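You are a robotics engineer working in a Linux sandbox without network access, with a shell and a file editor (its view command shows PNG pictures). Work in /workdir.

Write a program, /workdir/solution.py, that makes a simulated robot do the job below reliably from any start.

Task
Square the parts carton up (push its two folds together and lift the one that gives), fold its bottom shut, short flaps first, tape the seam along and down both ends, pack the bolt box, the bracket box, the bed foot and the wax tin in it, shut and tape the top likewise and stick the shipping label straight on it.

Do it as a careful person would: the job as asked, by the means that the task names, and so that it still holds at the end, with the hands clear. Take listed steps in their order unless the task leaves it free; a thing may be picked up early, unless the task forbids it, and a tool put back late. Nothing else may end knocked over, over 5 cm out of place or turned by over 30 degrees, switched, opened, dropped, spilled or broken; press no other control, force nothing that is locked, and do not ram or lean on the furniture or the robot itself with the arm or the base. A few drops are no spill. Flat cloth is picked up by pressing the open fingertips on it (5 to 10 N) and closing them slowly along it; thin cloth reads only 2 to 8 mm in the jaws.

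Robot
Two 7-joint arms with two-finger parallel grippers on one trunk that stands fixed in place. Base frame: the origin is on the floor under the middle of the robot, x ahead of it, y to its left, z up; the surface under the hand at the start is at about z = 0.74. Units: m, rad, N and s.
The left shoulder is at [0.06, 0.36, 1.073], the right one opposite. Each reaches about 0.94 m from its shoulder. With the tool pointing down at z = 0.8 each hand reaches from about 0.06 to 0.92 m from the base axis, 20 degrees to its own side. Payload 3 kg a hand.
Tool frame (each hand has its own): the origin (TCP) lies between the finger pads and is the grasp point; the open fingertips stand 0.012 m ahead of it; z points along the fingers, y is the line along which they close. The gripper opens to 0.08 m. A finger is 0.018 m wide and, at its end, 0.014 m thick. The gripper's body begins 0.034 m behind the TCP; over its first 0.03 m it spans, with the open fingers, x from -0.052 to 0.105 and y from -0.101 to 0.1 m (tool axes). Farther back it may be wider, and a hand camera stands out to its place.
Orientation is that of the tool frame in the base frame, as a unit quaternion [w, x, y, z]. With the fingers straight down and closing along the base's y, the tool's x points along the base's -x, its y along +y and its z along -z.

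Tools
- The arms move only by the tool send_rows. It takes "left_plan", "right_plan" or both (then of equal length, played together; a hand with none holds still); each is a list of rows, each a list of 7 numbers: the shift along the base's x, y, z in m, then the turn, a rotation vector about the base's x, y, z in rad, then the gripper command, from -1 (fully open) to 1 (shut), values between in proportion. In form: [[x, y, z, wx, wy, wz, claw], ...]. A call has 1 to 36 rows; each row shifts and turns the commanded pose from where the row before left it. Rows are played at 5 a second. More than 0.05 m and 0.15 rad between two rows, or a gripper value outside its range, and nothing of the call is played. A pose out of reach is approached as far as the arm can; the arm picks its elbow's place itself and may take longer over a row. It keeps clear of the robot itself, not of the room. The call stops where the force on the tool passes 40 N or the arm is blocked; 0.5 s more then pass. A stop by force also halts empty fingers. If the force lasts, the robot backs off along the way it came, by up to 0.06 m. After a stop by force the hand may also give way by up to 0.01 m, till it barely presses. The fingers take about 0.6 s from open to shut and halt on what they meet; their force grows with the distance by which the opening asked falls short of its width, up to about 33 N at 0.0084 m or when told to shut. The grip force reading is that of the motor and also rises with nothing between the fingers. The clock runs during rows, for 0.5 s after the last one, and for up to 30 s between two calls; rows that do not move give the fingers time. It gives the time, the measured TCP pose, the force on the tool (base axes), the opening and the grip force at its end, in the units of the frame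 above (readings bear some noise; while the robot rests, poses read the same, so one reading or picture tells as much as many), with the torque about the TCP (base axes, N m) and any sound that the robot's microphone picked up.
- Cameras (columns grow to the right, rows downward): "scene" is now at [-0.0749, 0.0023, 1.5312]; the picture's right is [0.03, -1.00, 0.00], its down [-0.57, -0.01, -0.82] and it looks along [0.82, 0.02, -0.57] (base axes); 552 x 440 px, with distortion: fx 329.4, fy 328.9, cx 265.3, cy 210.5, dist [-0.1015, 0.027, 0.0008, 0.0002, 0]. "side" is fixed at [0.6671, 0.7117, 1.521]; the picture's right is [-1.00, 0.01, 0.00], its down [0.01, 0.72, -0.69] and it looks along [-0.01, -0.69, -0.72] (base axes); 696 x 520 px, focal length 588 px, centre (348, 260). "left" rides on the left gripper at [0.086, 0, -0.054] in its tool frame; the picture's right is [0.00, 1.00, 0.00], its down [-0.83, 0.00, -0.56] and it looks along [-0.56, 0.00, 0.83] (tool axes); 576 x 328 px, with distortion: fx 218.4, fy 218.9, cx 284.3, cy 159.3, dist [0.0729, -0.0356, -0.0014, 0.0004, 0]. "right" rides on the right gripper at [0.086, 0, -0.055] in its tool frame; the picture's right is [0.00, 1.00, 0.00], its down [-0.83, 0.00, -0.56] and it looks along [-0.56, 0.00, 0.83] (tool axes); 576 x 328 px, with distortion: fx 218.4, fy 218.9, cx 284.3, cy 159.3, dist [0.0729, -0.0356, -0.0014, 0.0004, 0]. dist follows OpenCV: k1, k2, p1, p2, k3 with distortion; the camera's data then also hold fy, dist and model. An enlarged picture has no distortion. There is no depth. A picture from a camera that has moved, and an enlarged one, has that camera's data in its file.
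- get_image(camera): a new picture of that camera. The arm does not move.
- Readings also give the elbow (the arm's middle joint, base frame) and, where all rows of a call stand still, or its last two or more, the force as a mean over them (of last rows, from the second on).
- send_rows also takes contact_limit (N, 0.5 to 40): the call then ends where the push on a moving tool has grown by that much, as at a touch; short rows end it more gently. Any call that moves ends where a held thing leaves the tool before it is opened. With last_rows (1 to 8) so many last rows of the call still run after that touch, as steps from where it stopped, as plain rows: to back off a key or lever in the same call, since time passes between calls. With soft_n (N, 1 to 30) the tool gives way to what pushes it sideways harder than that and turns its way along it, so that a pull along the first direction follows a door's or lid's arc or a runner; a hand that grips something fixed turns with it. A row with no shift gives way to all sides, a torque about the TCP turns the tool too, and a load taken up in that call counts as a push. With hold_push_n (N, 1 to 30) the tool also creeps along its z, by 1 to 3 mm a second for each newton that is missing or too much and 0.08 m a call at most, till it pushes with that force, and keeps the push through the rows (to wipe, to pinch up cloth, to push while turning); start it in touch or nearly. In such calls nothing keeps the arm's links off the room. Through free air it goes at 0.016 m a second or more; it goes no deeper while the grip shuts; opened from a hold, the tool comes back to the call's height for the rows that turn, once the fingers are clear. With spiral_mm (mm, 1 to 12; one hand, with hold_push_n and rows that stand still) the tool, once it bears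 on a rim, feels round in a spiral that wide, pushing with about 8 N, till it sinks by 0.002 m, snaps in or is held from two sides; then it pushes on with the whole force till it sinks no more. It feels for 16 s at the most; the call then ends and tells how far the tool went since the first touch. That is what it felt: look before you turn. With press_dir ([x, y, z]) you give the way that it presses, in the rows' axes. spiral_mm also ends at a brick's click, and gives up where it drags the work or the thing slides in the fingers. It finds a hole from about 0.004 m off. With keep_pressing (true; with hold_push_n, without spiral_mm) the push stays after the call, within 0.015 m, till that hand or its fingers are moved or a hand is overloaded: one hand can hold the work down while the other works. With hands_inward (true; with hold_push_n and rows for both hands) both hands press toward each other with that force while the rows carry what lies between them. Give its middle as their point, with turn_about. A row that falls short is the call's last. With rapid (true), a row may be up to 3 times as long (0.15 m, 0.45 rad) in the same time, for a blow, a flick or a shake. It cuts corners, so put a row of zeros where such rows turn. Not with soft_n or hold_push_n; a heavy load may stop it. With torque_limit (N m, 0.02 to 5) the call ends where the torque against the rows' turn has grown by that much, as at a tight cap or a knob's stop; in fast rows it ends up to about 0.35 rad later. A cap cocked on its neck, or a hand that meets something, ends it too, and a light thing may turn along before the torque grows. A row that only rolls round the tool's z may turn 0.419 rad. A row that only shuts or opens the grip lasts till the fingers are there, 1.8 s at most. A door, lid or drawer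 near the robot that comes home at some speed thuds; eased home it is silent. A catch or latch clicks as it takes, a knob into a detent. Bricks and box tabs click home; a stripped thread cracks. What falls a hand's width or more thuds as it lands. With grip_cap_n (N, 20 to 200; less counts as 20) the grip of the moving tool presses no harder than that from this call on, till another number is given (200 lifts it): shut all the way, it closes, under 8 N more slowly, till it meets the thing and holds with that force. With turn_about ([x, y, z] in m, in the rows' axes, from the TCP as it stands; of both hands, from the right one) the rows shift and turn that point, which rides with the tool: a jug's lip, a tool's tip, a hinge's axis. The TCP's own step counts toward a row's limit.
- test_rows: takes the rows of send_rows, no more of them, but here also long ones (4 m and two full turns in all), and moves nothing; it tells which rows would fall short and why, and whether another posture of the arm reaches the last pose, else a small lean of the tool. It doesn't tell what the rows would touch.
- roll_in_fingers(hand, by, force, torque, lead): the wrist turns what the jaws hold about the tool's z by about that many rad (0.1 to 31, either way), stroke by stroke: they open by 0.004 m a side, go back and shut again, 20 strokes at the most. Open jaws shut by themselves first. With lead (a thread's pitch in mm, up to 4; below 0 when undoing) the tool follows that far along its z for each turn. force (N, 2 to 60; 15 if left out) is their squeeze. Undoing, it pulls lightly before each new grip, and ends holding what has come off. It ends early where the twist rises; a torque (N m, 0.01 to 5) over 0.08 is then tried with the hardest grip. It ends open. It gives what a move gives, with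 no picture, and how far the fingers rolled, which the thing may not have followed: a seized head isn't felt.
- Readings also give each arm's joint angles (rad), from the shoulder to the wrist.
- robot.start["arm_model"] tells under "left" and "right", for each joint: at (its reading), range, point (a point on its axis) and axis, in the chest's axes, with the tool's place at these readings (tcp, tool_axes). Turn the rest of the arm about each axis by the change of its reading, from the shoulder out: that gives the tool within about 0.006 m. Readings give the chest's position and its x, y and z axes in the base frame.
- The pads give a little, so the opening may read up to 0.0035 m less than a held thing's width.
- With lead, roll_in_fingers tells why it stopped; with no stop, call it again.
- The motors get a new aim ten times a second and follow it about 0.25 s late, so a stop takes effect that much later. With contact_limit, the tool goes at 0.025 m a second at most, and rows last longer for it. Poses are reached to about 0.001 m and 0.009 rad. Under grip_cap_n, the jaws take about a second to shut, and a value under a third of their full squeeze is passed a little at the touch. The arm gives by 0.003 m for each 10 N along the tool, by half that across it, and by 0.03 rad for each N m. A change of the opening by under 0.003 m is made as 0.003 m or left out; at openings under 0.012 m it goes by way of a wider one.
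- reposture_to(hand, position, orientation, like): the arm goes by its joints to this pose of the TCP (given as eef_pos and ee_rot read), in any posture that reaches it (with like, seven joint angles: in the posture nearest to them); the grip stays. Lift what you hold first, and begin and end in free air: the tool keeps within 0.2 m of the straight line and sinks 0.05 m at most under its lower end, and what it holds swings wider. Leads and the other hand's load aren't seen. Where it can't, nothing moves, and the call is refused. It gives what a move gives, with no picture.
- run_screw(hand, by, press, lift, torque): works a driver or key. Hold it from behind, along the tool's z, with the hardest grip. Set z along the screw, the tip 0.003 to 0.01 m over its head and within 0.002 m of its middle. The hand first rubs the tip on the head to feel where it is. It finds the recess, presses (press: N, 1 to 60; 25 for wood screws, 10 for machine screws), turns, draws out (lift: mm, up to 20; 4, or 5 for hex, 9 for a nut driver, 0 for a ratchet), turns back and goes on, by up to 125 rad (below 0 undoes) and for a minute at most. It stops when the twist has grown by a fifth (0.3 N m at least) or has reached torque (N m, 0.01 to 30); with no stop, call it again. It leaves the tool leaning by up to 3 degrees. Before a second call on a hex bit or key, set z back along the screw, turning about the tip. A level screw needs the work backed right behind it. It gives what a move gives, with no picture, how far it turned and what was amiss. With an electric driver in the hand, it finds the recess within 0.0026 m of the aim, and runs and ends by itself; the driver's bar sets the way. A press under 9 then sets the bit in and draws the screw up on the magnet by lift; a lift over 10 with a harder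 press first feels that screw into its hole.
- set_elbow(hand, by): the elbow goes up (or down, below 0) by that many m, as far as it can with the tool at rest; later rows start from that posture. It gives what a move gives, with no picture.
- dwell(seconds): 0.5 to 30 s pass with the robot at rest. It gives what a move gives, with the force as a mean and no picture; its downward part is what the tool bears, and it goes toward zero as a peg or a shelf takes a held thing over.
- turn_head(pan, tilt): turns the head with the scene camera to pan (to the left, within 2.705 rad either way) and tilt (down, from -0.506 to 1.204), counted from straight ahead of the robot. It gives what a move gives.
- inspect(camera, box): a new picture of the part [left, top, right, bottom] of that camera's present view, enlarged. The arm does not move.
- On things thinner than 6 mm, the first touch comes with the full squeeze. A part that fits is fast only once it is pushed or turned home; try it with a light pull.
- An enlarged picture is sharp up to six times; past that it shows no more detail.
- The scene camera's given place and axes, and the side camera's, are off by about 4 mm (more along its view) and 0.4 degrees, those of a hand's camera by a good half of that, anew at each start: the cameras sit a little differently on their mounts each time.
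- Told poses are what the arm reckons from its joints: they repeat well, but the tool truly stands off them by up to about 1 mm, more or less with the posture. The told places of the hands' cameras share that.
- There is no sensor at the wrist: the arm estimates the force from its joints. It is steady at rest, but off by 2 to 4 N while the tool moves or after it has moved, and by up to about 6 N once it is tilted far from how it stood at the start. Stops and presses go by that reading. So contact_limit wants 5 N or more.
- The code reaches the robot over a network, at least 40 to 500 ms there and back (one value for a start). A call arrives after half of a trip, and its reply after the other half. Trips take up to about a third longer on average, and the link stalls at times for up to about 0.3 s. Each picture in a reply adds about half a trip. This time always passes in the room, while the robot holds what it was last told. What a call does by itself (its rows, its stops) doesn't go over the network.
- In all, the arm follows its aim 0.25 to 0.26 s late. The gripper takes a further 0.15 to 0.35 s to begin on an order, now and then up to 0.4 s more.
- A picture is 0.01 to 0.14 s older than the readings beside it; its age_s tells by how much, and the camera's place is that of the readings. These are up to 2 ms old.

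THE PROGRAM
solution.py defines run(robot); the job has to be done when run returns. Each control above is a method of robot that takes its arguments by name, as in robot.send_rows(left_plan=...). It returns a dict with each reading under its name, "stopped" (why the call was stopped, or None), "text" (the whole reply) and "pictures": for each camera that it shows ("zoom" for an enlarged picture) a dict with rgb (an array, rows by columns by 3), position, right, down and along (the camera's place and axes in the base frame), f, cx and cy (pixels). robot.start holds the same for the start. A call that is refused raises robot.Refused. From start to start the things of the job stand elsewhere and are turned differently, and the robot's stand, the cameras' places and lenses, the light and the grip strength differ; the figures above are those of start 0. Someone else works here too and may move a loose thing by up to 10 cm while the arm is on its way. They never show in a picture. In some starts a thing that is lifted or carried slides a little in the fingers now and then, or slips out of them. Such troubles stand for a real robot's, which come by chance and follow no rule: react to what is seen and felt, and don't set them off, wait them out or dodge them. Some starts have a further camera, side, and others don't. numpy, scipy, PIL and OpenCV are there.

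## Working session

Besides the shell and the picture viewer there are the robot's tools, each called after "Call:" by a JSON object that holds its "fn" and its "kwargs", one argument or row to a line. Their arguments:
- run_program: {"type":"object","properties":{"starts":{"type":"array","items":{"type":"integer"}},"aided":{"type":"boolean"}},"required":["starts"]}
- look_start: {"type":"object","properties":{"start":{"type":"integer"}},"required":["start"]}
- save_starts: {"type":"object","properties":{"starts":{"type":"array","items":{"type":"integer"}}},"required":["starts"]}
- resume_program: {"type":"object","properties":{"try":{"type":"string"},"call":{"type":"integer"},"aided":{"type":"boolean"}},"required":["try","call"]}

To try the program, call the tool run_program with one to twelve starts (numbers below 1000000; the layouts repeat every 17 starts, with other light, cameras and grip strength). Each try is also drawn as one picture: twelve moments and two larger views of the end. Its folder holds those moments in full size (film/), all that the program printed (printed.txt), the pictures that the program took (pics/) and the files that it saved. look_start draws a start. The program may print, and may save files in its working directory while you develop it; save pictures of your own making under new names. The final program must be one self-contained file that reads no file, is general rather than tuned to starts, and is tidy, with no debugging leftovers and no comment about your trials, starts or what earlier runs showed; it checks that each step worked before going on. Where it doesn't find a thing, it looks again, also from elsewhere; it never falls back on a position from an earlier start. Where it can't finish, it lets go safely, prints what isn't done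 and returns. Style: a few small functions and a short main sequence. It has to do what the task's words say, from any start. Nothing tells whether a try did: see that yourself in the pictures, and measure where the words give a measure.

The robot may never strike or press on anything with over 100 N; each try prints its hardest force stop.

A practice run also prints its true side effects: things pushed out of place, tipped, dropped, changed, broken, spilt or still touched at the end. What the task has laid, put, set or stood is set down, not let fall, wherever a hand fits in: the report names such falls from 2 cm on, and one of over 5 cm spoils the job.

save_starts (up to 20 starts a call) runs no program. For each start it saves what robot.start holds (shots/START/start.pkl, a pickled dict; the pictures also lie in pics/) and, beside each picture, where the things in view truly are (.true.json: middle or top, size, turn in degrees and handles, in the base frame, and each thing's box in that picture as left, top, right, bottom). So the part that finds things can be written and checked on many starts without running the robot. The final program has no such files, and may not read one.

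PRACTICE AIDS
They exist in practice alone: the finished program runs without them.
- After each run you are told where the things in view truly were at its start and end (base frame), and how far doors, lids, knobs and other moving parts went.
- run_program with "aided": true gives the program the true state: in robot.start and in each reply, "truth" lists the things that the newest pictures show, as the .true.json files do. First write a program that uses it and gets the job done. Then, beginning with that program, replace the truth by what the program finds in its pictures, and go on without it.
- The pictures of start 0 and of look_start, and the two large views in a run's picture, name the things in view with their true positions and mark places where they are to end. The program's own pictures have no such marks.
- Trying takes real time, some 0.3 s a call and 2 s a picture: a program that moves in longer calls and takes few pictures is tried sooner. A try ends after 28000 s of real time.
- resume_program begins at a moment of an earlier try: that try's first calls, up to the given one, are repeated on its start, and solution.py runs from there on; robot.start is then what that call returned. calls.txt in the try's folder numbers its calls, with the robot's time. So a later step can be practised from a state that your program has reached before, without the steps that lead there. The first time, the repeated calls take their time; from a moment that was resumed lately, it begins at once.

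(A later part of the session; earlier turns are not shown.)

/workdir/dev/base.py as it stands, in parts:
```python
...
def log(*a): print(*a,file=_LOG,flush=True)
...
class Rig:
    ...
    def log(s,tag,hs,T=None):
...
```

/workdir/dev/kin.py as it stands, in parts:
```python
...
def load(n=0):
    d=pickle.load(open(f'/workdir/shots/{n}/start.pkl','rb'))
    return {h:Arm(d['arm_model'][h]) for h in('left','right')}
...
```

Call:
{"fn": "resume_program", "kwargs": {
  "try": "008_start14",
  "call": 4,
  "aided": true
}}

```text
start 14: the program ran to its end; ended at 76 s after 31 calls; force stops 1, the hardest at 40 N; side effects: none; picture: runs/010_start14/film.png
truly, at the start (base frame, m): parts carton middle [0.715, 0.095, 0.742], turned -90.0 degrees; bolt box middle [0.91, 0.174, 0.756], turned -165.0 degrees; parts carton inside top [0.67, 0.095, 0.818], turned -90.0 degrees; bracket box middle [0.879, -0.418, 0.757], turned 89.0 degrees; bed foot middle [0.792, 0.47, 0.758], turned 39.0 degrees; wax tin middle [0.799, -0.483, 0.752], turned 31.0 degrees; shipping label middle [0.856, 0.33, 0.815], turned -90.0 degrees; parts carton right bottom flap middle [0.63, -0.09, 0.744], turned to -0.0 degrees (shut 90.0, open 0.0); parts carton back bottom flap middle [0.626, -0.055, 0.751], turned to 0.0 degrees (shut 90.0, open 0.0); parts carton right wall middle [0.715, -0.09, 0.744], turned to 2.0 degrees (shut 90.0, open 0.0); parts carton back wall middle [0.715, -0.055, 0.751], turned to 178.0 degrees (shut 90.0, open 0.0); parts carton left bottom flap middle [0.63, 0.13, 0.748], turned to 0.0 degrees (shut 90.0, open 0.0); red tape gun middle [0.764, -0.271, 0.769], turned 10.0 degrees; parts carton front bottom flap middle [0.626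, 0.095, 0.742], turned to 0.0 degrees (shut 90.0, open 0.0); parts carton left wall middle [0.715, 0.13, 0.748], turned to 2.0 degrees (shut 90.0, open 0.0); parts carton back top flap middle [0.804, -0.055, 0.751], turned to 0.0 degrees (shut 90.0, open 0.0)
truly, at the end (base frame, m): parts carton middle [0.628, 0.086, 0.742], turned -89.0 degrees; bolt box middle [0.91, 0.174, 0.756], turned -165.0 degrees; parts carton inside top [0.583, 0.086, 0.818], turned -89.0 degrees; bracket box middle [0.879, -0.418, 0.757], turned 89.0 degrees; bed foot middle [0.792, 0.47, 0.758], turned 39.0 degrees; wax tin middle [0.799, -0.483, 0.752], turned 31.0 degrees; shipping label middle [0.856, 0.33, 0.815], turned -90.0 degrees; parts carton right wall middle [0.629, -0.028, 0.819], turned to 88.1 degrees (shut 90.0, open 0.0); parts carton right bottom flap middle [0.544, -0.029, 0.818], turned to -0.0 degrees (shut 90.0, open 0.0); parts carton right top flap middle [0.714, -0.027, 0.818], turned to -0.0 degrees (shut 90.0, open 0.0); parts carton back wall middle [0.628, 0.081, 0.895], turned to 91.9 degrees (shut 90.0, open 0.0); parts carton back bottom flap middle [0.539, 0.08, 0.895], turned to 0.0 degrees (shut 90.0, open 0.0); parts carton back top flap middle [0.717, 0.082, 0.895], turned to 0.0 degrees (shut 90.0, open 0.0); parts carton front bottom flap middle [0.539, 0.085, 0.742], turned to 0.1 degrees (shut 90.0, open 0.0); parts carton front top flap middle [0.717, 0.087, 0.742], turned to 0.1 degrees (shut 90.0, open 0.0); red tape gun middle [0.764, -0.271, 0.769], turned 10.0 degrees
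truly, parts that move: parts carton right bottom flap turns from 90 (shut) to 0 (open) degrees: -0 at the start, -0 to -0 on the way, -0 at the end; parts carton back bottom flap turns from 90 (shut) to 0 (open) degrees: 0 at the start, 0 to 0 on the way, 0 at the end; parts carton right wall turns from 90 (shut) to 0 (open) degrees: 2 at the start, 2 to 135 on the way, 88.1 at the end; parts carton back wall turns from 90 (shut) to 0 (open) degrees: 178 at the start, 45 to 178 on the way, 91.9 at the end; parts carton left bottom flap turns from 90 (shut) to 0 (open) degrees: 0 at the start, 0 to 0 on the way, 0 at the end; parts carton front bottom flap turns from 90 (shut) to 0 (open) degrees: 0 at the start, 0 to 0.1 on the way, 0.1 at the end; parts carton left wall turns from 90 (shut) to 0 (open) degrees: 2 at the start, 2 to 135 on the way, 135 at the end; parts carton back top flap turns from 90 (shut) to 0 (open) degrees: 0 at the start, 0 to 0 on the way, 0 at the end
```

```bash
cd /workdir; cat > dev/lg <<'EOF'
#!/bin/bash
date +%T; cat $(ls -d /workdir/runs/*/|tail -1)log.txt | sed 's/  */ /g; s/\[ /[/g; s/ \]/]/g' | cut -c1-${1:-200}
EOF
chmod +x dev/lg; dev/lg
```

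```text
04:23:13
 T :[0.623, 0.095, 0.742] y-90.0 t0 bB=0 bT=0 bW=178 fB=0 fT=0 lB=0 lW=2 rB=-0 rW=2
[t=19.5] l:[0.6235 0.2131 0.7545] F=[0.9 13.7 -1.4] g=0.0 ERR 0.007 r:[0.6227 -0.1784 0.7545] F=[1. -13.4 -0.2] g=0.0 ERR 0.008 
[t=20.8] l:[0.6235 0.2129 0.7545] F=[1.1 13.4 -1.8] g=0.0 ERR 0.007 r:[0.6221 -0.1783 0.761] F=[1. -13.6 -1.4] g=0.0 ERR 0.007 
[t=22.0] l:[0.6243 0.2133 0.7546] F=[2.2 24.5 -0.6] g=0.0 ERR 0.013 r:[0.6229 -0.1771 0.7607] F=[0.9 -27.2 0.3] g=0.0 ERR 0.014 
 T :[0.624, 0.094, 0.742] y-90.0 t0 bT=0 bW=176 fB=0 fT=0 lB=0 lT=0 lW=4 rB=-0 rW=4
[t=26.6] l:[0.623 0.2142 0.7543] F=[1.7 6.4 -2.] g=0.0 ERR 0.003 r:[0.6225 -0.1599 0.8241] F=[0.3 -5.3 0.4] g=0.0 ERR 0.004 
 T :[0.623, 0.094, 0.742] y-90.0 t0 bT=0 bW=151 fB=0 fT=0 lB=0 lT=0 lW=29 rB=-0 rW=29
[t=31.4] l:[0.623 0.2164 0.756] F=[0.1 3. -5.] g=0.0 r:[0.622 -0.0449 0.8977] F=[-0.3 -3.1 0.2] g=0.0 ERR 0.003 
 T s85 :[0.623, 0.052, 0.743] y-91.0 t0 bB=0 bT=0 bW=79 lB=0 lT=0 lW=101 rB=-0 rT=-0 rW=101
[t=34.1] r:[0.6224 -0.0556 0.8666] F=[-0.9 -2.5 2.3] g=0.0 ERR 0.003 
 T :[0.623, 0.051, 0.742] y-90.0 t0 bB=0 bT=0 bW=78 lB=0 lT=0 lW=102 rB=-0 rT=-0 rW=102
[t=36.0] r:[0.6217 -0.0556 0.8594] F=[-1.2 -2.8 3.9] g=0.0 ERR 0.004 
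 T :[0.623, 0.05, 0.742] y-90.0 t0 bB=0 bT=0 bW=77 lB=0 lT=0 lW=103 rB=-0 rT=-0 rW=103
[t=39.1] l:[0.523 0.4146 1.0063] F=[0. 0.4 -3.2] g=0.0 
 T b85 :[0.623, 0.05, 0.742] y-90.0 t0 bB=0 bT=0 bW=76 fB=0 fT=0 lW=104 rB=-0 rT=-0 rW=104
[t=43.3] r:[0.622 -0.027 0.849] F=[-0.4 -1. 2.7] g=0.0 ERR 0.003 
 T :[0.623, 0.056, 0.742] y-90.0 t0 bB=0 bT=0 bW=65 fB=0 fT=0 lW=115 rB=-0 rT=-0 rW=115
[t=46.8] r:[0.6255 0.0235 0.8271] F=[-3. -9.9 27.7] g=0.0 ERR 0.017 
 T c140 :[0.626, 0.076, 0.742] y-90.0 t0 bB=0 bT=0 bW=45 fB=0 fT=0 lW=135 rB=-0 rT=-0 rW=135
[t=49.1] r:[0.627 0.0255 0.8286] F=[-0.8 -0.5 9.1] g=0.0086 ERR 0.097 stopped in row 3 (right hand): the force on the tool passed its limit at 40 N (the readings are from after the
 T :[0.628, 0.086, 0.742] y-89.0 t0 bB=0 bT=0 bW=45 fB=0 fT=0 lW=135 rB=-0 rT=-0 rW=135
[t=53.1] r:[0.6265 -0.0751 0.9061] F=[-1.5 0.5 -0.5] g=0.0 
 T e :[0.628, 0.086, 0.742] y-89.0 t0 bB=0 bT=0 bW=92 fB=0 fT=0 rB=-0 rT=-0 rW=88
 T f :[0.628, 0.086, 0.742] y-89.0 t0 bB=0 bT=0 bW=92 fB=0 fT=0 rB=-0 rT=-0 rW=88
```

```bash
cd /workdir; ls; ls dev runs; cat dev/base.py; cat dev/e7.py
```

```text
dev
pics
runs
shots
solution.py
start0
dev:
base.py
e1.py
e2.py
e3.py
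e4.py
e5.py
e6.py
e7.py
kin.py
lg
mont.py
rect.py

runs:
002_start0
003_start5
004_start0
005_start14
006_start14
007_start14
008_start14
009_start14
010_start14
import numpy as np, cv2, pickle, json, time
from scipy.spatial.transform import Rotation as Rot
np.set_printoptions(precision=4, suppress=True, linewidth=200)
A = np.array
_LOG=open('log.txt','w')
def log(*a): print(*a,file=_LOG,flush=True)
def unit(v): v=A(v,float); return v/np.linalg.norm(v)
def q2R(q): return Rot.from_quat([q[1],q[2],q[3],q[0]]).as_matrix()
def R2q(R): q=Rot.from_matrix(R).as_quat(); return [float(q[3]),float(q[0]),float(q[1]),float(q[2])]
def rv(v): return Rot.from_rotvec(v).as_matrix()
def rx(d): return rv([np.radians(d),0,0])
def ry(d): return rv([0,np.radians(d),0])
def rz(d): return rv([0,0,np.radians(d)])
DOWN=np.diag([-1.,1,-1])
def frame(z,x):
    z=unit(z); x=A(x,float); x=unit(x-z*(x@z)); return np.column_stack([x,np.cross(z,x),z])
def tip(p,R): return (A(p,float)-0.012*R[:,2],R)
HANDS=('left','right')
class Rig:
    def __init__(s,robot):
        s.r=robot; s.last=robot.start; s.n=0
        if 'left_eef_pos' not in s.last: s.last=robot.dwell(seconds=0.5)
        s.cmd={h:s.pose(h) for h in HANDS}
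        s.grip={h:(-1. if s.last[h+'_finger_gap']>0.075 else 1.) for h in HANDS}
    def pose(s,h): return A(s.last[h+'_eef_pos']),q2R(s.last[h+'_ee_rot'])
    def F(s,h): return A(s.last[h+'_wrist_force'])
    def go(s,left=None,right=None,speed=0.04,turn=0.13,lg=None,rg=None,n=1,tag=None,quiet=False,**kw):
        """targets: (p,R) or list of them; n = min rows per segment"""
        T={'left':left,'right':right}; G={'left':lg,'right':rg}
        hs=[h for h in T if T[h] is not None or G[h] is not None]
        for h in hs:
            if G[h] is not None: s.grip[h]=G[h]
            if T[h] is None: T[h]=s.cmd[h]
            if not isinstance(T[h],list): T[h]=[T[h]]
        K=max(len(T[h]) for h in hs)
        rows={h:[] for h in hs}; cur=dict(s.cmd)
        for k in range(K):
            st={}; N=n
            for h in hs:
                p,R=T[h][min(k,len(T[h])-1)]; p0,R0=cur[h]
                p=p0 if p is None else A(p,float); R=R0 if R is None else R
                d=p-p0; w=Rot.from_matrix(R@R0.T).as_rotvec(); st[h]=np.r_[d,w]; cur[h]=(p,R)
                N=max(N,int(np.ceil(max(np.linalg.norm(d)/speed,np.linalg.norm(w)/turn)-1e-6)))
            for h in hs: rows[h]+=[[*map(float,st[h]/N),float(s.grip[h])]]*N
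        N=len(rows[hs[0]])
        for k in range(0,N,36):
            s.last=s.r.send_rows(**{h+'_plan':rows[h][k:k+36] for h in hs},**kw); s.n+=1
            if s.last['stopped']: break
        for h in hs:
            p,R=s.pose(h)
            bad=np.linalg.norm(p-cur[h][0])>0.015 or Rot.from_matrix(R@cur[h][1].T).magnitude()>0.1
            s.cmd[h]=(p,R) if s.last['stopped'] or bad or 'hold_push_n' in kw or 'soft_n' in kw else cur[h]
        if not quiet or s.last['stopped']: s.log(tag,hs,cur)
        return s.last
    def log(s,tag,hs,T=None):
        o=f"[t={s.last['t']:.1f}] {tag or ''} "
        for h in hs:
            p,R=s.pose(h)
            o+=f"{h[0]}:{p.round(4)} F={s.F(h).round(1)} g={s.last[h+'_finger_gap']} "
            if T:
                e=np.linalg.norm(p-T[h][0])
                if e>0.003: o+=f"ERR {e:.3f} "
                e=Rot.from_matrix(R@T[h][1].T).magnitude()
                if e>0.03: o+=f"RERR {e:.3f} "
        snd=[l for l in s.last['text'].split('\n') if 'sound' in l or 'short' in l or 'reach' in l]
        log(o,(s.last['stopped'] or '')[:110],*snd)
    def repost(s,h,pose,like=None):
        kw={'like':[float(v) for v in like]} if like is not None else {}
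        s.last=s.r.reposture_to(hand=h,position=[float(v) for v in pose[0]],orientation=R2q(pose[1]),**kw)
        s.cmd[h]=s.pose(h); s.log('repost',[h])
    def pic(s,cam,name=None,box=None):
        r=s.r.inspect(camera=cam,box=box) if box is not None else s.r.get_image(camera=cam)
        P=r['pictures']['zoom' if box is not None else cam]
        if name:
            cv2.imwrite(name+'.png',P['rgb'][:,:,::-1]); pickle.dump((P,r.get('truth'),s.pose('left'),s.pose('right')),open(name+'.pkl','wb'))
        return P
def cam_pose(target,dist,look,down):
    al=A([-0.56,0,0.83]); dn=A([-0.83,0,-0.56])
    Ct=frame(al,dn); Cw=frame(look,down)
    R=Cw@Ct.T
    c=A(target)-unit(look)*dist
    return c-R@A([0.086,0,-0.054]),R
def truth(g,name=None,cams=('side','scene'),show=('carton',),full=False):
    T={}
    for c in cams:
        r=g.r.get_image(camera=c)
        t=r.get('truth') or []
        if isinstance(t,dict): t=t.get('things',[])
        for x in t: T[x['name']]=x
        if name: cv2.imwrite(f'{name}_{c}.png',r['pictures'][c]['rgb'][:,:,::-1])
    o=[]
    for k in sorted(T):
        x=T[k]
        if not any(w in k for w in show): continue
        kk=k.replace('parts carton','').replace(' flap','').replace(' bottom','B').replace(' top','T').replace(' wall','W').replace('left','l').replace('right','r').replace('front','f').replace('back','b').strip()
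        if full: log('    ',x)
        elif 'now' in x: o.append(f"{kk}={x['now']:.0f}")
        elif 'centre' in x: o.append(f"{kk}:{x['centre']} y{x['yaw']} t{x['tilt']}")
    log('   T',name or '',' '.join(o))
    return T
def at(p,R,local): return (A(p,float)-R@A(local,float),R)
def run(robot):
    g=Rig(robot)
    T=truth(g,None,cams=('scene',))
    c=T['parts carton']['centre']
    x=c[0]; yl=c[1]+0.11; yr=c[1]-0.26
    def L(dy,z,t=0): return at([x,yl+dy,z+0.018*np.sin(np.radians(t))],rx(-t)@rz(-90)@DOWN,[-0.009,0,0.012])
    def R(y,z): return at([x,y,z],DOWN,[0,0.014,0.012])
    g.go(left=L(0.012,0.79),right=R(yr-0.012,0.79),lg=1,rg=1,quiet=True)
    g.go(left=L(0.012,0.741),right=R(yr-0.012,0.741),speed=0.015,quiet=True)
    g.go(left=L(-0.008,0.741),right=R(yr+0.008,0.741),speed=0.004)
    g.go(left=L(-0.008,0.741),right=R(yr+0.008,0.749),speed=0.004)
    g.go(left=L(-0.014,0.741),right=R(yr+0.016,0.749),speed=0.004)
    truth(g,None,cams=('scene',))
    def P(a,pre=0,dz=0):
        t=np.radians(a); return R(yr+0.15*(1-np.cos(t))+pre,0.741+0.15*(np.sin(t)-0.035)+dz)
    g.go(left=[L(-d,0.741) for d in (0.012,0.008,0.005,0.003)],right=[P(a,d) for a,d in ((8,0.014),(14,0.01),(20,0.006),(30,0.003))],speed=0.005)
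    truth(g,None,cams=('scene',))
    g.go(left=[L(-0.002,0.741,t) for t in (0,0,6,12,18,18)],right=[P(a) for a in (40,50,60,70,80,85)],speed=0.01)
    truth(g,'s85')
    p=g.cmd['right'][0]
    g.go(right=([x,p[1]-0.011,0.897-0.034+0.002],DOWN),speed=0.01)
    truth(g,None,cams=('scene',))
    g.go(right=([x,p[1]-0.011,0.897-0.034-0.006],DOWN),speed=0.004)
    truth(g,None,cams=('scene',))
    pl,Rl=g.cmd['left']
    g.go(left=[(pl+[0,0.03,0.02],Rl),(pl+[-0.1,0.2,0.25],Rl)])
    T=truth(g,'b85')
    a0=[v['now'] for k,v in T.items() if 'left wall' in k or 'right wall' in k][0]
    p=g.cmd['right'][0]
    def Q(a,dz=0):
        t=np.radians(a); t0=np.radians(a0)
        return (p+[0,0.15*(np.cos(t0)-np.cos(t)),0.15*(np.sin(t)-np.sin(t0))+dz],DOWN)
    g.go(right=[Q(a) for a in range(95,116,5)],speed=0.01)
    truth(g,None,cams=('scene',))
    g.go(right=[Q(a,0.003) for a in range(120,141,5)],speed=0.01)
    truth(g,'c140')
    g.go(right=[Q(a,0.012) for a in range(140,99,-10)],speed=0.01)
    truth(g,None,cams=('scene',))
    g.go(right=(g.cmd['right'][0]+[0,-0.1,0.08],None),speed=0.01)
    truth(g,'e')
    robot.dwell(seconds=20)
    truth(g,'f',cams=('scene',))
```

View /workdir/start0/pics/000_scene.png

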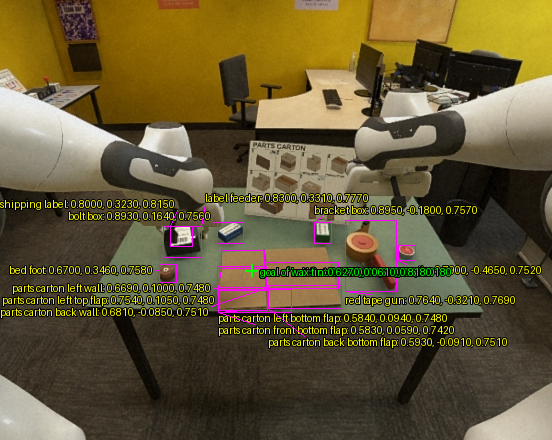

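View /workdir/start0/pics/000_side.png

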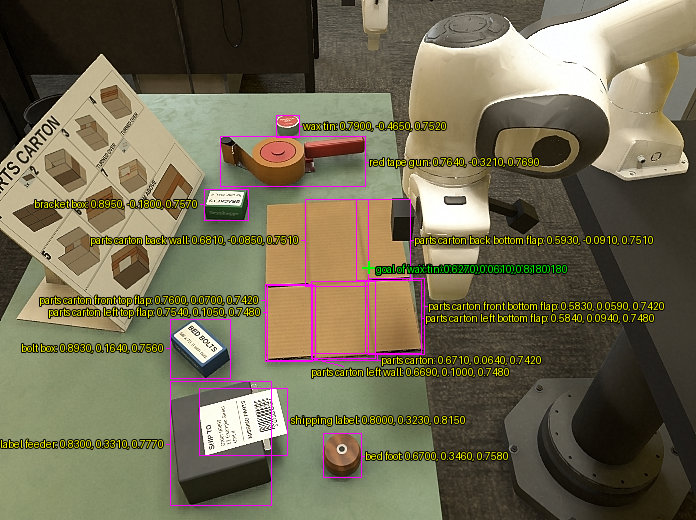

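```bash
cd /workdir; cat runs/010_start14/calls.txt | tail -8; ls runs/010_start14 runs/010_start14/film; python3 -c "
import json
t=json.load(open('shots/14/pics/'+[f for f in __import__('os').listdir('shots/14/pics') if 'scene.true' in f][0]))
for x in (t['things'] if isinstance(t,dict) else t): print(x)
"; cat dev/kin.py; cat dev/rect.py
```

```text
28 47.6 s get_image
29 49.1 s send_rows
30 49.5 s get_image
31 53.1 s send_rows
32 53.5 s get_image
33 54.0 s get_image
34 75.1 s dwell
35 75.5 s get_image
runs/010_start14:
b85_scene.png
b85_side.png
c140_scene.png
c140_side.png
calls.txt
e_scene.png
e_side.png
f_scene.png
film
film.png
log.txt
pics
printed.txt
s85_scene.png
s85_side.png
solution.py

runs/010_start14/film:
00_0s.png
01_10s.png
02_11s.png
03_22s.png
04_27s.png
05_34s.png
06_36s.png
07_44s.png
08_48s.png
09_54s.png
10_75s.png
11_76s.png
{'name': 'parts carton', 'centre': [0.715, 0.095, 0.742], 'size': [0.22, 0.101, 0.004], 'yaw': -90.0, 'tilt': 0, 'foot_top_z': [0.74, 0.743]}
{'name': 'bolt box', 'centre': [0.91, 0.174, 0.756], 'size': [0.085, 0.048, 0.032], 'yaw': -165.0, 'tilt': 0, 'foot_top_z': [0.74, 0.772], 'box': [230, 193, 244, 212]}
{'name': 'parts carton inside', 'top': [0.67, 0.095, 0.818], 'size': [0.208, 0.138], 'yaw': -90.0}
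{'name': 'bracket box', 'centre': [0.879, -0.418, 0.757], 'size': [0.075, 0.052, 0.034], 'yaw': 89.0, 'tilt': 0, 'foot_top_z': [0.74, 0.774], 'box': [367, 203, 388, 218]}
{'name': 'bed foot', 'centre': [0.792, 0.47, 0.758], 'size': [0.052, 0.052, 0.036], 'yaw': 39.0, 'tilt': 0, 'foot_top_z': [0.74, 0.776], 'box': [154, 211, 168, 225]}
{'name': 'wax tin', 'centre': [0.799, -0.483, 0.752], 'size': [0.053, 0.053, 0.025], 'yaw': 31.0, 'tilt': 0, 'foot_top_z': [0.74, 0.765], 'box': [390, 217, 405, 230]}
{'name': 'shipping label', 'centre': [0.856, 0.33, 0.815], 'size': [0.07, 0.105, 0.0], 'yaw': -90.0, 'tilt': 0, 'foot_top_z': [0.814, 0.816], 'box': [185, 193, 206, 207]}
{'name': 'parts carton right bottom flap', 'centre': [0.63, -0.09, 0.744], 'handles': [[0.6, -0.066, 0.744]], 'moves': 'turns', 'axis': [0.0, 1.0, -0.03], 'pivot': [0.668, -0.09, 0.744], 'now': -0.0, 'shut_open': [90.0, 0.0]}
{'name': 'parts carton back bottom flap', 'centre': [0.626, -0.055, 0.751], 'handles': [[0.596, -0.091, 0.751]], 'moves': 'turns', 'axis': [0.0, -1.0, 0.0], 'pivot': [0.664, -0.055, 0.751], 'now': 0.0, 'shut_open': [90.0, 0.0], 'box': [261, 245, 323, 264]}
{'name': 'parts carton right wall', 'centre': [0.715, -0.09, 0.744], 'moves': 'turns', 'axis': [-1.0, 0.0, 0.0], 'pivot': [0.715, -0.015, 0.743], 'now': 2.0, 'shut_open': [90.0, 0.0]}
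{'name': 'parts carton back wall', 'centre': [0.715, -0.055, 0.751], 'moves': 'turns', 'axis': [-1.0, 0.0, 0.0], 'pivot': [0.715, -0.165, 0.749], 'now': 178.0, 'shut_open': [90.0, 0.0], 'box': [261, 226, 322, 247]}
{'name': 'parts carton left bottom flap', 'centre': [0.63, 0.13, 0.748], 'handles': [[0.6, 0.106, 0.749]], 'moves': 'turns', 'axis': [0.0, -1.0, 0.03], 'pivot': [0.668, 0.13, 0.748], 'now': 0.0, 'shut_open': [90.0, 0.0], 'box': [218, 245, 261, 261]}
{'name': 'red tape gun', 'centre': [0.764, -0.271, 0.769], 'size': [0.307, 0.125, 0.058], 'yaw': 10.0, 'tilt': 0, 'foot_top_z': [0.74, 0.798], 'handles': [[0.675, -0.304, 0.769]], 'box': [327, 210, 370, 257]}
{'name': 'parts carton front bottom flap', 'centre': [0.626, 0.095, 0.742], 'handles': [[0.596, 0.131, 0.742]], 'moves': 'turns', 'axis': [0.0, 1.0, 0.0], 'pivot': [0.664, 0.095, 0.742], 'now': 0.0, 'shut_open': [90.0, 0.0], 'box': [218, 247, 280, 264]}
{'name': 'parts carton left wall', 'centre': [0.715, 0.13, 0.748], 'moves': 'turns', 'axis': [-1.0, 0.0, 0.0], 'pivot': [0.715, 0.055, 0.749], 'now': 2.0, 'shut_open': [90.0, 0.0], 'box': [221, 227, 263, 245]}
{'name': 'parts carton back top flap', 'centre': [0.804, -0.055, 0.751], 'handles': [[0.834, -0.055, 0.751]], 'moves': 'turns', 'axis': [0.0, 1.0, 0.0], 'pivot': [0.766, -0.055, 0.751], 'now': 0.0, 'shut_open': [90.0, 0.0], 'box': [263, 214, 319, 228]}
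import numpy as np, pickle
from scipy.spatial.transform import Rotation as Rot
A=np.array
def _skew(a): return A([[0,-a[2],a[1]],[a[2],0,-a[0]],[-a[1],a[0],0]])
class Arm:
    def __init__(s,m,chest=(0,0,1.0729)):
        s.at=A(m['at']); s.lim=A(m['range']); s.pt=A(m['point'])+chest; s.ax=A(m['axis']); s.ax/=np.linalg.norm(s.ax,axis=1)[:,None]
        s.p=A(m['tcp'])+chest; s.R=Rot.from_matrix(A(m['tool_axes']).T).as_matrix()
        s.K=[_skew(a) for a in s.ax]; s.K2=[k@k for k in s.K]
    def fk(s,q):
        R=np.eye(3); t=np.zeros(3); P=[]; X=[]
        for i in range(7):
            P.append(R@s.pt[i]+t); X.append(R@s.ax[i])
            d=q[i]-s.at[i]; E=np.eye(3)+np.sin(d)*s.K[i]+(1-np.cos(d))*s.K2[i]
            t=t+R@(s.pt[i]-E@s.pt[i]); R=R@E
        return R@s.p+t,R@s.R,A(P),A(X)
    def ik(s,p,R,q,iters=60,rest=None,margin=0.03):
        q=A(q,float)
        for it in range(iters):
            pp,RR,P,X=s.fk(q)
            e=np.r_[p-pp,0.3*Rot.from_matrix(R@RR.T).as_rotvec()]
            if np.linalg.norm(e)<2e-4 and (rest is None or it>8): break
            J=np.vstack([np.cross(X,pp-P).T,0.3*X.T])
            free=np.ones(7)
            for _ in range(3):
                Jf=J*free; G=Jf.T@np.linalg.inv(Jf@Jf.T+1e-4*np.eye(6))
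                dq=G@e
                if rest is not None and it<iters-8: dq+=(np.diag(free)-G@Jf)@(0.2*(rest-q))
                hit=((q+dq<s.lim[:,0]+margin)&(dq<0)|(q+dq>s.lim[:,1]-margin)&(dq>0))&(free>0)&((q<s.lim[:,0]+margin+1e-6)|(q>s.lim[:,1]-margin-1e-6))
                if not hit.any(): break
                free[hit]=0
            q=np.clip(q+dq*min(1,0.3/max(abs(dq).max(),1e-9)),s.lim[:,0]+margin,s.lim[:,1]-margin)
        return q,np.linalg.norm(e)
    def slack(s,q): return np.minimum(q-s.lim[:,0],s.lim[:,1]-q)
def load(n=0):
    d=pickle.load(open(f'/workdir/shots/{n}/start.pkl','rb'))
    return {h:Arm(d['arm_model'][h]) for h in('left','right')}
def solutions(arm,p,R,n=40,seed=0):
    rng=np.random.default_rng(seed); out=[]
    for i in range(n):
        q0=rng.uniform(arm.lim[:,0],arm.lim[:,1])*0.8 if i else arm.at
        q,e=arm.ik(p,R,q0)
        if e<1e-3: out.append(q)
    return out
def follow(arm,poses,q,show=True,sub=4):
    from scipy.spatial.transform import Slerp
    q=A(q,float); p0,R0=arm.fk(q)[:2]; out=[]
    for p,R in poses:
        w=Rot.from_matrix(R@R0.T).as_rotvec(); n=max(1,int(np.ceil(max(np.linalg.norm(w)/0.15,np.linalg.norm(p-p0)/0.04)))); worst=0
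        for k in range(1,n+1):
            q,e=arm.ik(p0+(p-p0)*k/n,Rot.from_rotvec(w*k/n).as_matrix()@R0,q); worst=max(worst,e)
        p0,R0=p,R; P=arm.fk(q)[2]; out.append((q,worst))
        if show: print(q.round(2),'err %.3f'%worst,'slack %.2f(j%d)'%(arm.slack(q).min(),arm.slack(q).argmin()+1),'elb',P[3].round(2),'wr',P[5].round(2))
    return out
import numpy as np, cv2, pickle
def project(P,pts):
    d=np.asarray(pts,float)-P['position']
    z=d@P['along']; x=d@P['right']/z; y=d@P['down']/z
    if P.get('dist') is not None:
        k1,k2,p1,p2,k3=P['dist']; r2=x*x+y*y; s=1+k1*r2+k2*r2*r2+k3*r2**3
        x,y=x*s+2*p1*x*y+p2*(r2+2*x*x), y*s+p1*(r2+2*y*y)+2*p2*x*y
    return np.stack([P['cx']+P['f']*x,P['cy']+P.get('fy',P['f'])*y],-1)
def rect(P,o,u,v,ur,vr,res,step=0.01,grid=True):
    us=np.arange(ur[0],ur[1],res); vs=np.arange(vr[0],vr[1],res)
    U,V=np.meshgrid(us,vs)
    uv=project(P,np.asarray(o)+U[...,None]*np.asarray(u)+V[...,None]*np.asarray(v)).astype(np.float32)
    im=cv2.remap(P['rgb'],uv[...,0],uv[...,1],cv2.INTER_CUBIC)[:,:,::-1].copy()
    if grid:
        ov=im.copy()
        for a in np.arange(np.ceil(ur[0]/step),ur[1]/step)*step:
            i=int(round((a-ur[0])/res)); cv2.line(ov,(i,0),(i,len(vs)),(255,255,0),1); cv2.putText(im,'%d'%round(a*1000),(i+1,12),0,0.35,(0,255,255))
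        for a in np.arange(np.ceil(vr[0]/step),vr[1]/step)*step:
            i=int(round((a-vr[0])/res)); cv2.line(ov,(0,i),(len(us),i),(255,255,0),1); cv2.putText(im,'%d'%round(a*1000),(1,i-1),0,0.35,(0,255,255))
        im=cv2.addWeighted(im,0.75,ov,0.25,0)
    return im
```

View /workdir/runs/010_start14/e_side.png

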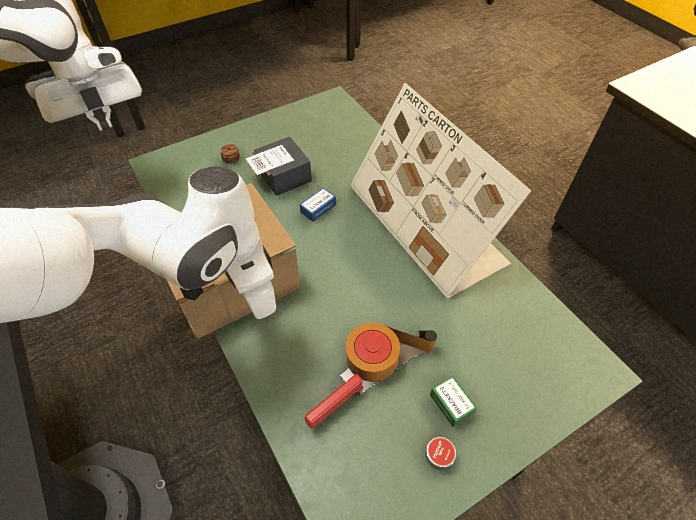

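```bash
cd /workdir; cat runs/010_start14/log.txt | cut -c1-260; ls pics | head -50; ls runs/002_start0 runs/003_start5 runs/004_start0
```

```text
   T  :[0.623, 0.095, 0.742] y-90.0 t0 bB=0 bT=0 bW=178 fB=0 fT=0 lB=0 lW=2 rB=-0 rW=2
[t=19.5]  l:[0.6235 0.2131 0.7545] F=[ 0.9 13.7 -1.4] g=0.0 ERR 0.007 r:[ 0.6227 -0.1784  0.7545] F=[  1.  -13.4  -0.2] g=0.0 ERR 0.008  
[t=20.8]  l:[0.6235 0.2129 0.7545] F=[ 1.1 13.4 -1.8] g=0.0 ERR 0.007 r:[ 0.6221 -0.1783  0.761 ] F=[  1.  -13.6  -1.4] g=0.0 ERR 0.007  
[t=22.0]  l:[0.6243 0.2133 0.7546] F=[ 2.2 24.5 -0.6] g=0.0 ERR 0.013 r:[ 0.6229 -0.1771  0.7607] F=[  0.9 -27.2   0.3] g=0.0 ERR 0.014  
   T  :[0.624, 0.094, 0.742] y-90.0 t0 bT=0 bW=176 fB=0 fT=0 lB=0 lT=0 lW=4 rB=-0 rW=4
[t=26.6]  l:[0.623  0.2142 0.7543] F=[ 1.7  6.4 -2. ] g=0.0 ERR 0.003 r:[ 0.6225 -0.1599  0.8241] F=[ 0.3 -5.3  0.4] g=0.0 ERR 0.004  
   T  :[0.623, 0.094, 0.742] y-90.0 t0 bT=0 bW=151 fB=0 fT=0 lB=0 lT=0 lW=29 rB=-0 rW=29
[t=31.4]  l:[0.623  0.2164 0.756 ] F=[ 0.1  3.  -5. ] g=0.0 r:[ 0.622  -0.0449  0.8977] F=[-0.3 -3.1  0.2] g=0.0 ERR 0.003  
   T s85 :[0.623, 0.052, 0.743] y-91.0 t0 bB=0 bT=0 bW=79 lB=0 lT=0 lW=101 rB=-0 rT=-0 rW=101
[t=34.1]  r:[ 0.6224 -0.0556  0.8666] F=[-0.9 -2.5  2.3] g=0.0 ERR 0.003  
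   T  :[0.623, 0.051, 0.742] y-90.0 t0 bB=0 bT=0 bW=78 lB=0 lT=0 lW=102 rB=-0 rT=-0 rW=102
[t=36.0]  r:[ 0.6217 -0.0556  0.8594] F=[-1.2 -2.8  3.9] g=0.0 ERR 0.004  
   T  :[0.623, 0.05, 0.742] y-90.0 t0 bB=0 bT=0 bW=77 lB=0 lT=0 lW=103 rB=-0 rT=-0 rW=103
[t=39.1]  l:[0.523  0.4146 1.0063] F=[ 0.   0.4 -3.2] g=0.0  
   T b85 :[0.623, 0.05, 0.742] y-90.0 t0 bB=0 bT=0 bW=76 fB=0 fT=0 lW=104 rB=-0 rT=-0 rW=104
[t=43.3]  r:[ 0.622 -0.027  0.849] F=[-0.4 -1.   2.7] g=0.0 ERR 0.003  
   T  :[0.623, 0.056, 0.742] y-90.0 t0 bB=0 bT=0 bW=65 fB=0 fT=0 lW=115 rB=-0 rT=-0 rW=115
[t=46.8]  r:[0.6255 0.0235 0.8271] F=[-3.  -9.9 27.7] g=0.0 ERR 0.017  
   T c140 :[0.626, 0.076, 0.742] y-90.0 t0 bB=0 bT=0 bW=45 fB=0 fT=0 lW=135 rB=-0 rT=-0 rW=135
[t=49.1]  r:[0.627  0.0255 0.8286] F=[-0.8 -0.5  9.1] g=0.0086 ERR 0.097  stopped in row 3 (right hand): the force on the tool passed its limit at 40 N (the readings are from after the
   T  :[0.628, 0.086, 0.742] y-89.0 t0 bB=0 bT=0 bW=45 fB=0 fT=0 lW=135 rB=-0 rT=-0 rW=135
[t=53.1]  r:[ 0.6265 -0.0751  0.9061] F=[-1.5  0.5 -0.5] g=0.0  
   T e :[0.628, 0.086, 0.742] y-89.0 t0 bB=0 bT=0 bW=92 fB=0 fT=0 rB=-0 rT=-0 rW=88
   T f :[0.628, 0.086, 0.742] y-89.0 t0 bB=0 bT=0 bW=92 fB=0 fT=0 rB=-0 rT=-0 rW=88
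runs/002_start0:
a_card.pkl
a_card.png
a_card1.pkl
a_card1.png
a_card2.pkl
a_card2.png
a_card3.pkl
a_card3.png
a_carton.pkl
a_carton.png
a_feed.pkl
a_feed.png
a_gun.pkl
a_gun.png
a_scene.pkl
a_scene.png
b_feed.pkl
b_feed.png
b_gun.pkl
b_gun.png
c_feed.pkl
c_feed.png
c_feedz.pkl
c_feedz.png
c_gun.pkl
c_gun.png
c_gunz.pkl
c_gunz.png
c_gunz2.pkl
c_gunz2.png
calls.txt
film
film.png
pics
printed.txt
solution.py

runs/003_start5:
calls.txt
film
film.png
pics
printed.txt
s0_scene.png
s0_side.png
solution.py

runs/004_start0:
calls.txt
film
film.png
g0.pkl
g0.png
g1.pkl
g1.png
g2.pkl
g2.png
g3.pkl
g3.png
g4.pkl
g4.png
gz0.pkl
gz0.png
gz1.pkl
gz1.png
gz2.pkl
gz2.png
gz3.pkl
gz3.png
gz4.pkl
gz4.png
h_x.pkl
h_x.png
h_x2.pkl
h_x2.png
h_xc.pkl
h_xc.png
h_y.pkl
h_y.png
hz_x.pkl
hz_x.png
hz_x2.pkl
hz_x2.png
hz_xc.pkl
hz_xc.png
hz_y.pkl
hz_y.png
pics
printed.txt
s_scene.png
s_side.png
solution.py
```

```bash
cd /workdir; cat dev/mont.py; python3 dev/mont.py 2 700 runs/002_start0/a_card1.png runs/002_start0/a_card2.png runs/002_start0/a_card3.png runs/002_start0/c_gunz.png
```

```text
import sys
from PIL import Image, ImageDraw
import os
args=sys.argv[1:]
cols=int(args[0]); w=int(args[1]); fs=args[2:]
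ims=[Image.open(f).convert('RGB') for f in fs]
ims=[i.resize((w,int(i.height*w/i.width)),Image.LANCZOS) for i in ims]
rows=[ims[i:i+cols] for i in range(0,len(ims),cols)]
H=sum(max(i.height for i in r) for r in rows)
W=Image.new('RGB',(w*cols,H)); y=0;k=0
d=ImageDraw.Draw(W)
for r in rows:
    for j,i in enumerate(r):
        W.paste(i,(j*w,y)); d.rectangle([j*w,y,j*w+7*len(os.path.basename(fs[k])),y+12],fill=(0,0,0)); d.text((j*w+2,y),os.path.basename(fs[k]),fill=(255,255,0));k+=1
    y+=max(i.height for i in r)
W.save('/tmp/m.png')
```

View /tmp/m.png

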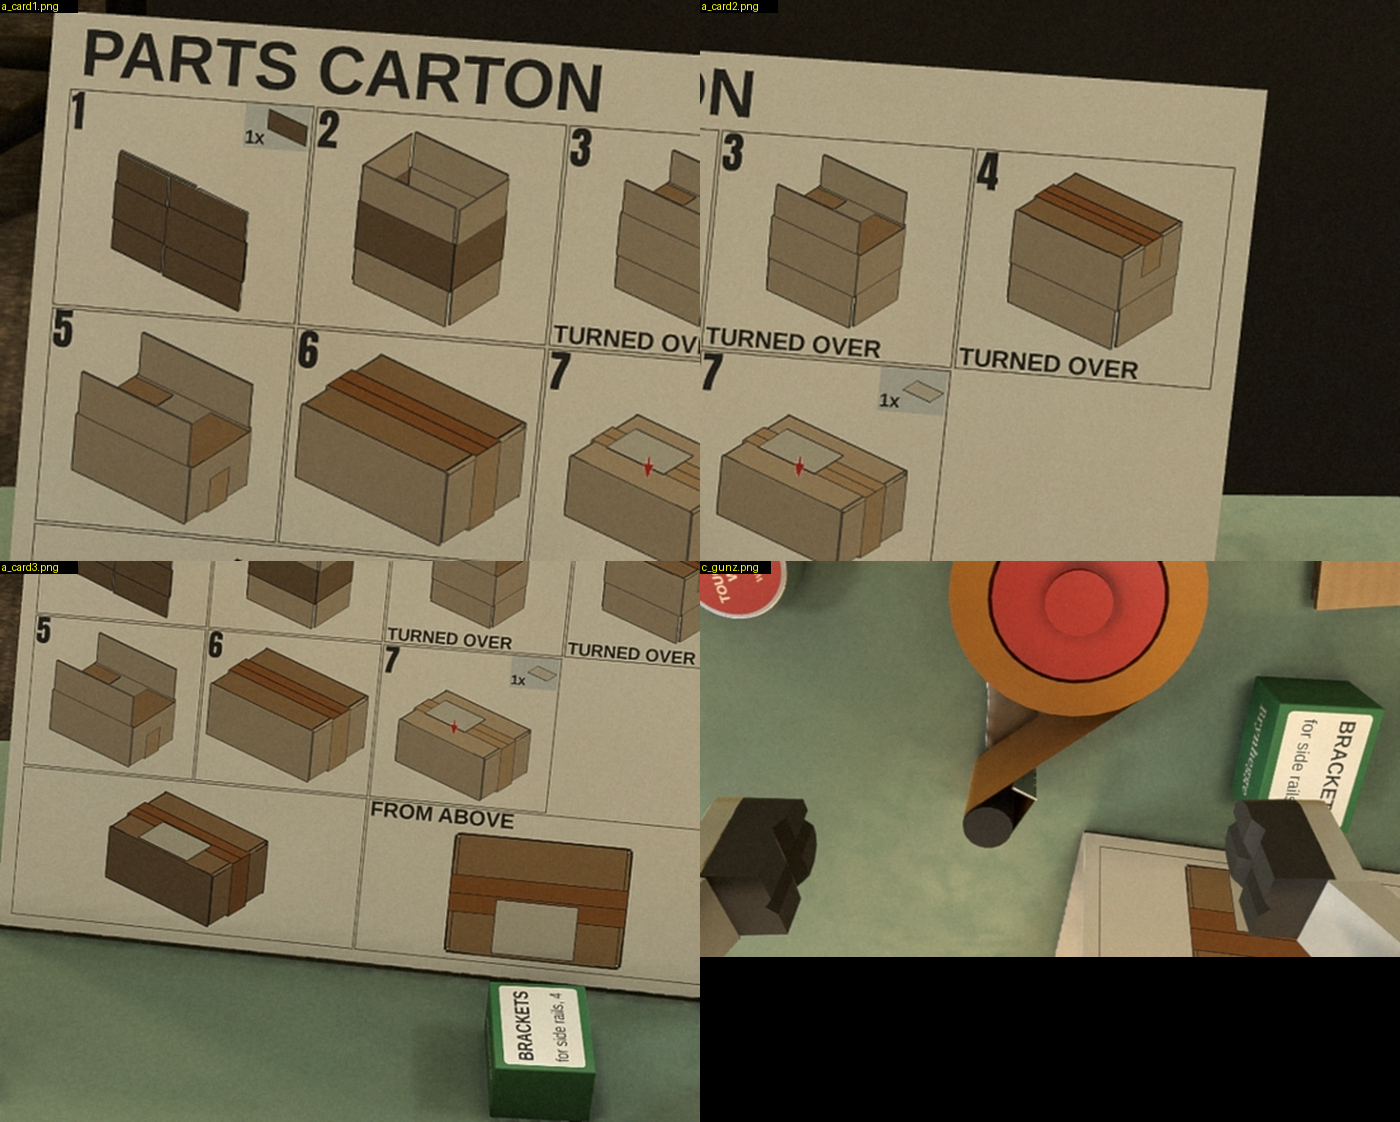

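```bash
cd /workdir; python3 dev/mont.py 3 520 runs/004_start0/gz0.png runs/004_start0/gz1.png runs/004_start0/gz2.png runs/004_start0/gz3.png runs/004_start0/gz4.png runs/002_start0/b_gun.png runs/002_start0/c_gunz2.png runs/002_start0/a_gun.png runs/002_start0/c_feedz.png
```

```text
(no output)
```

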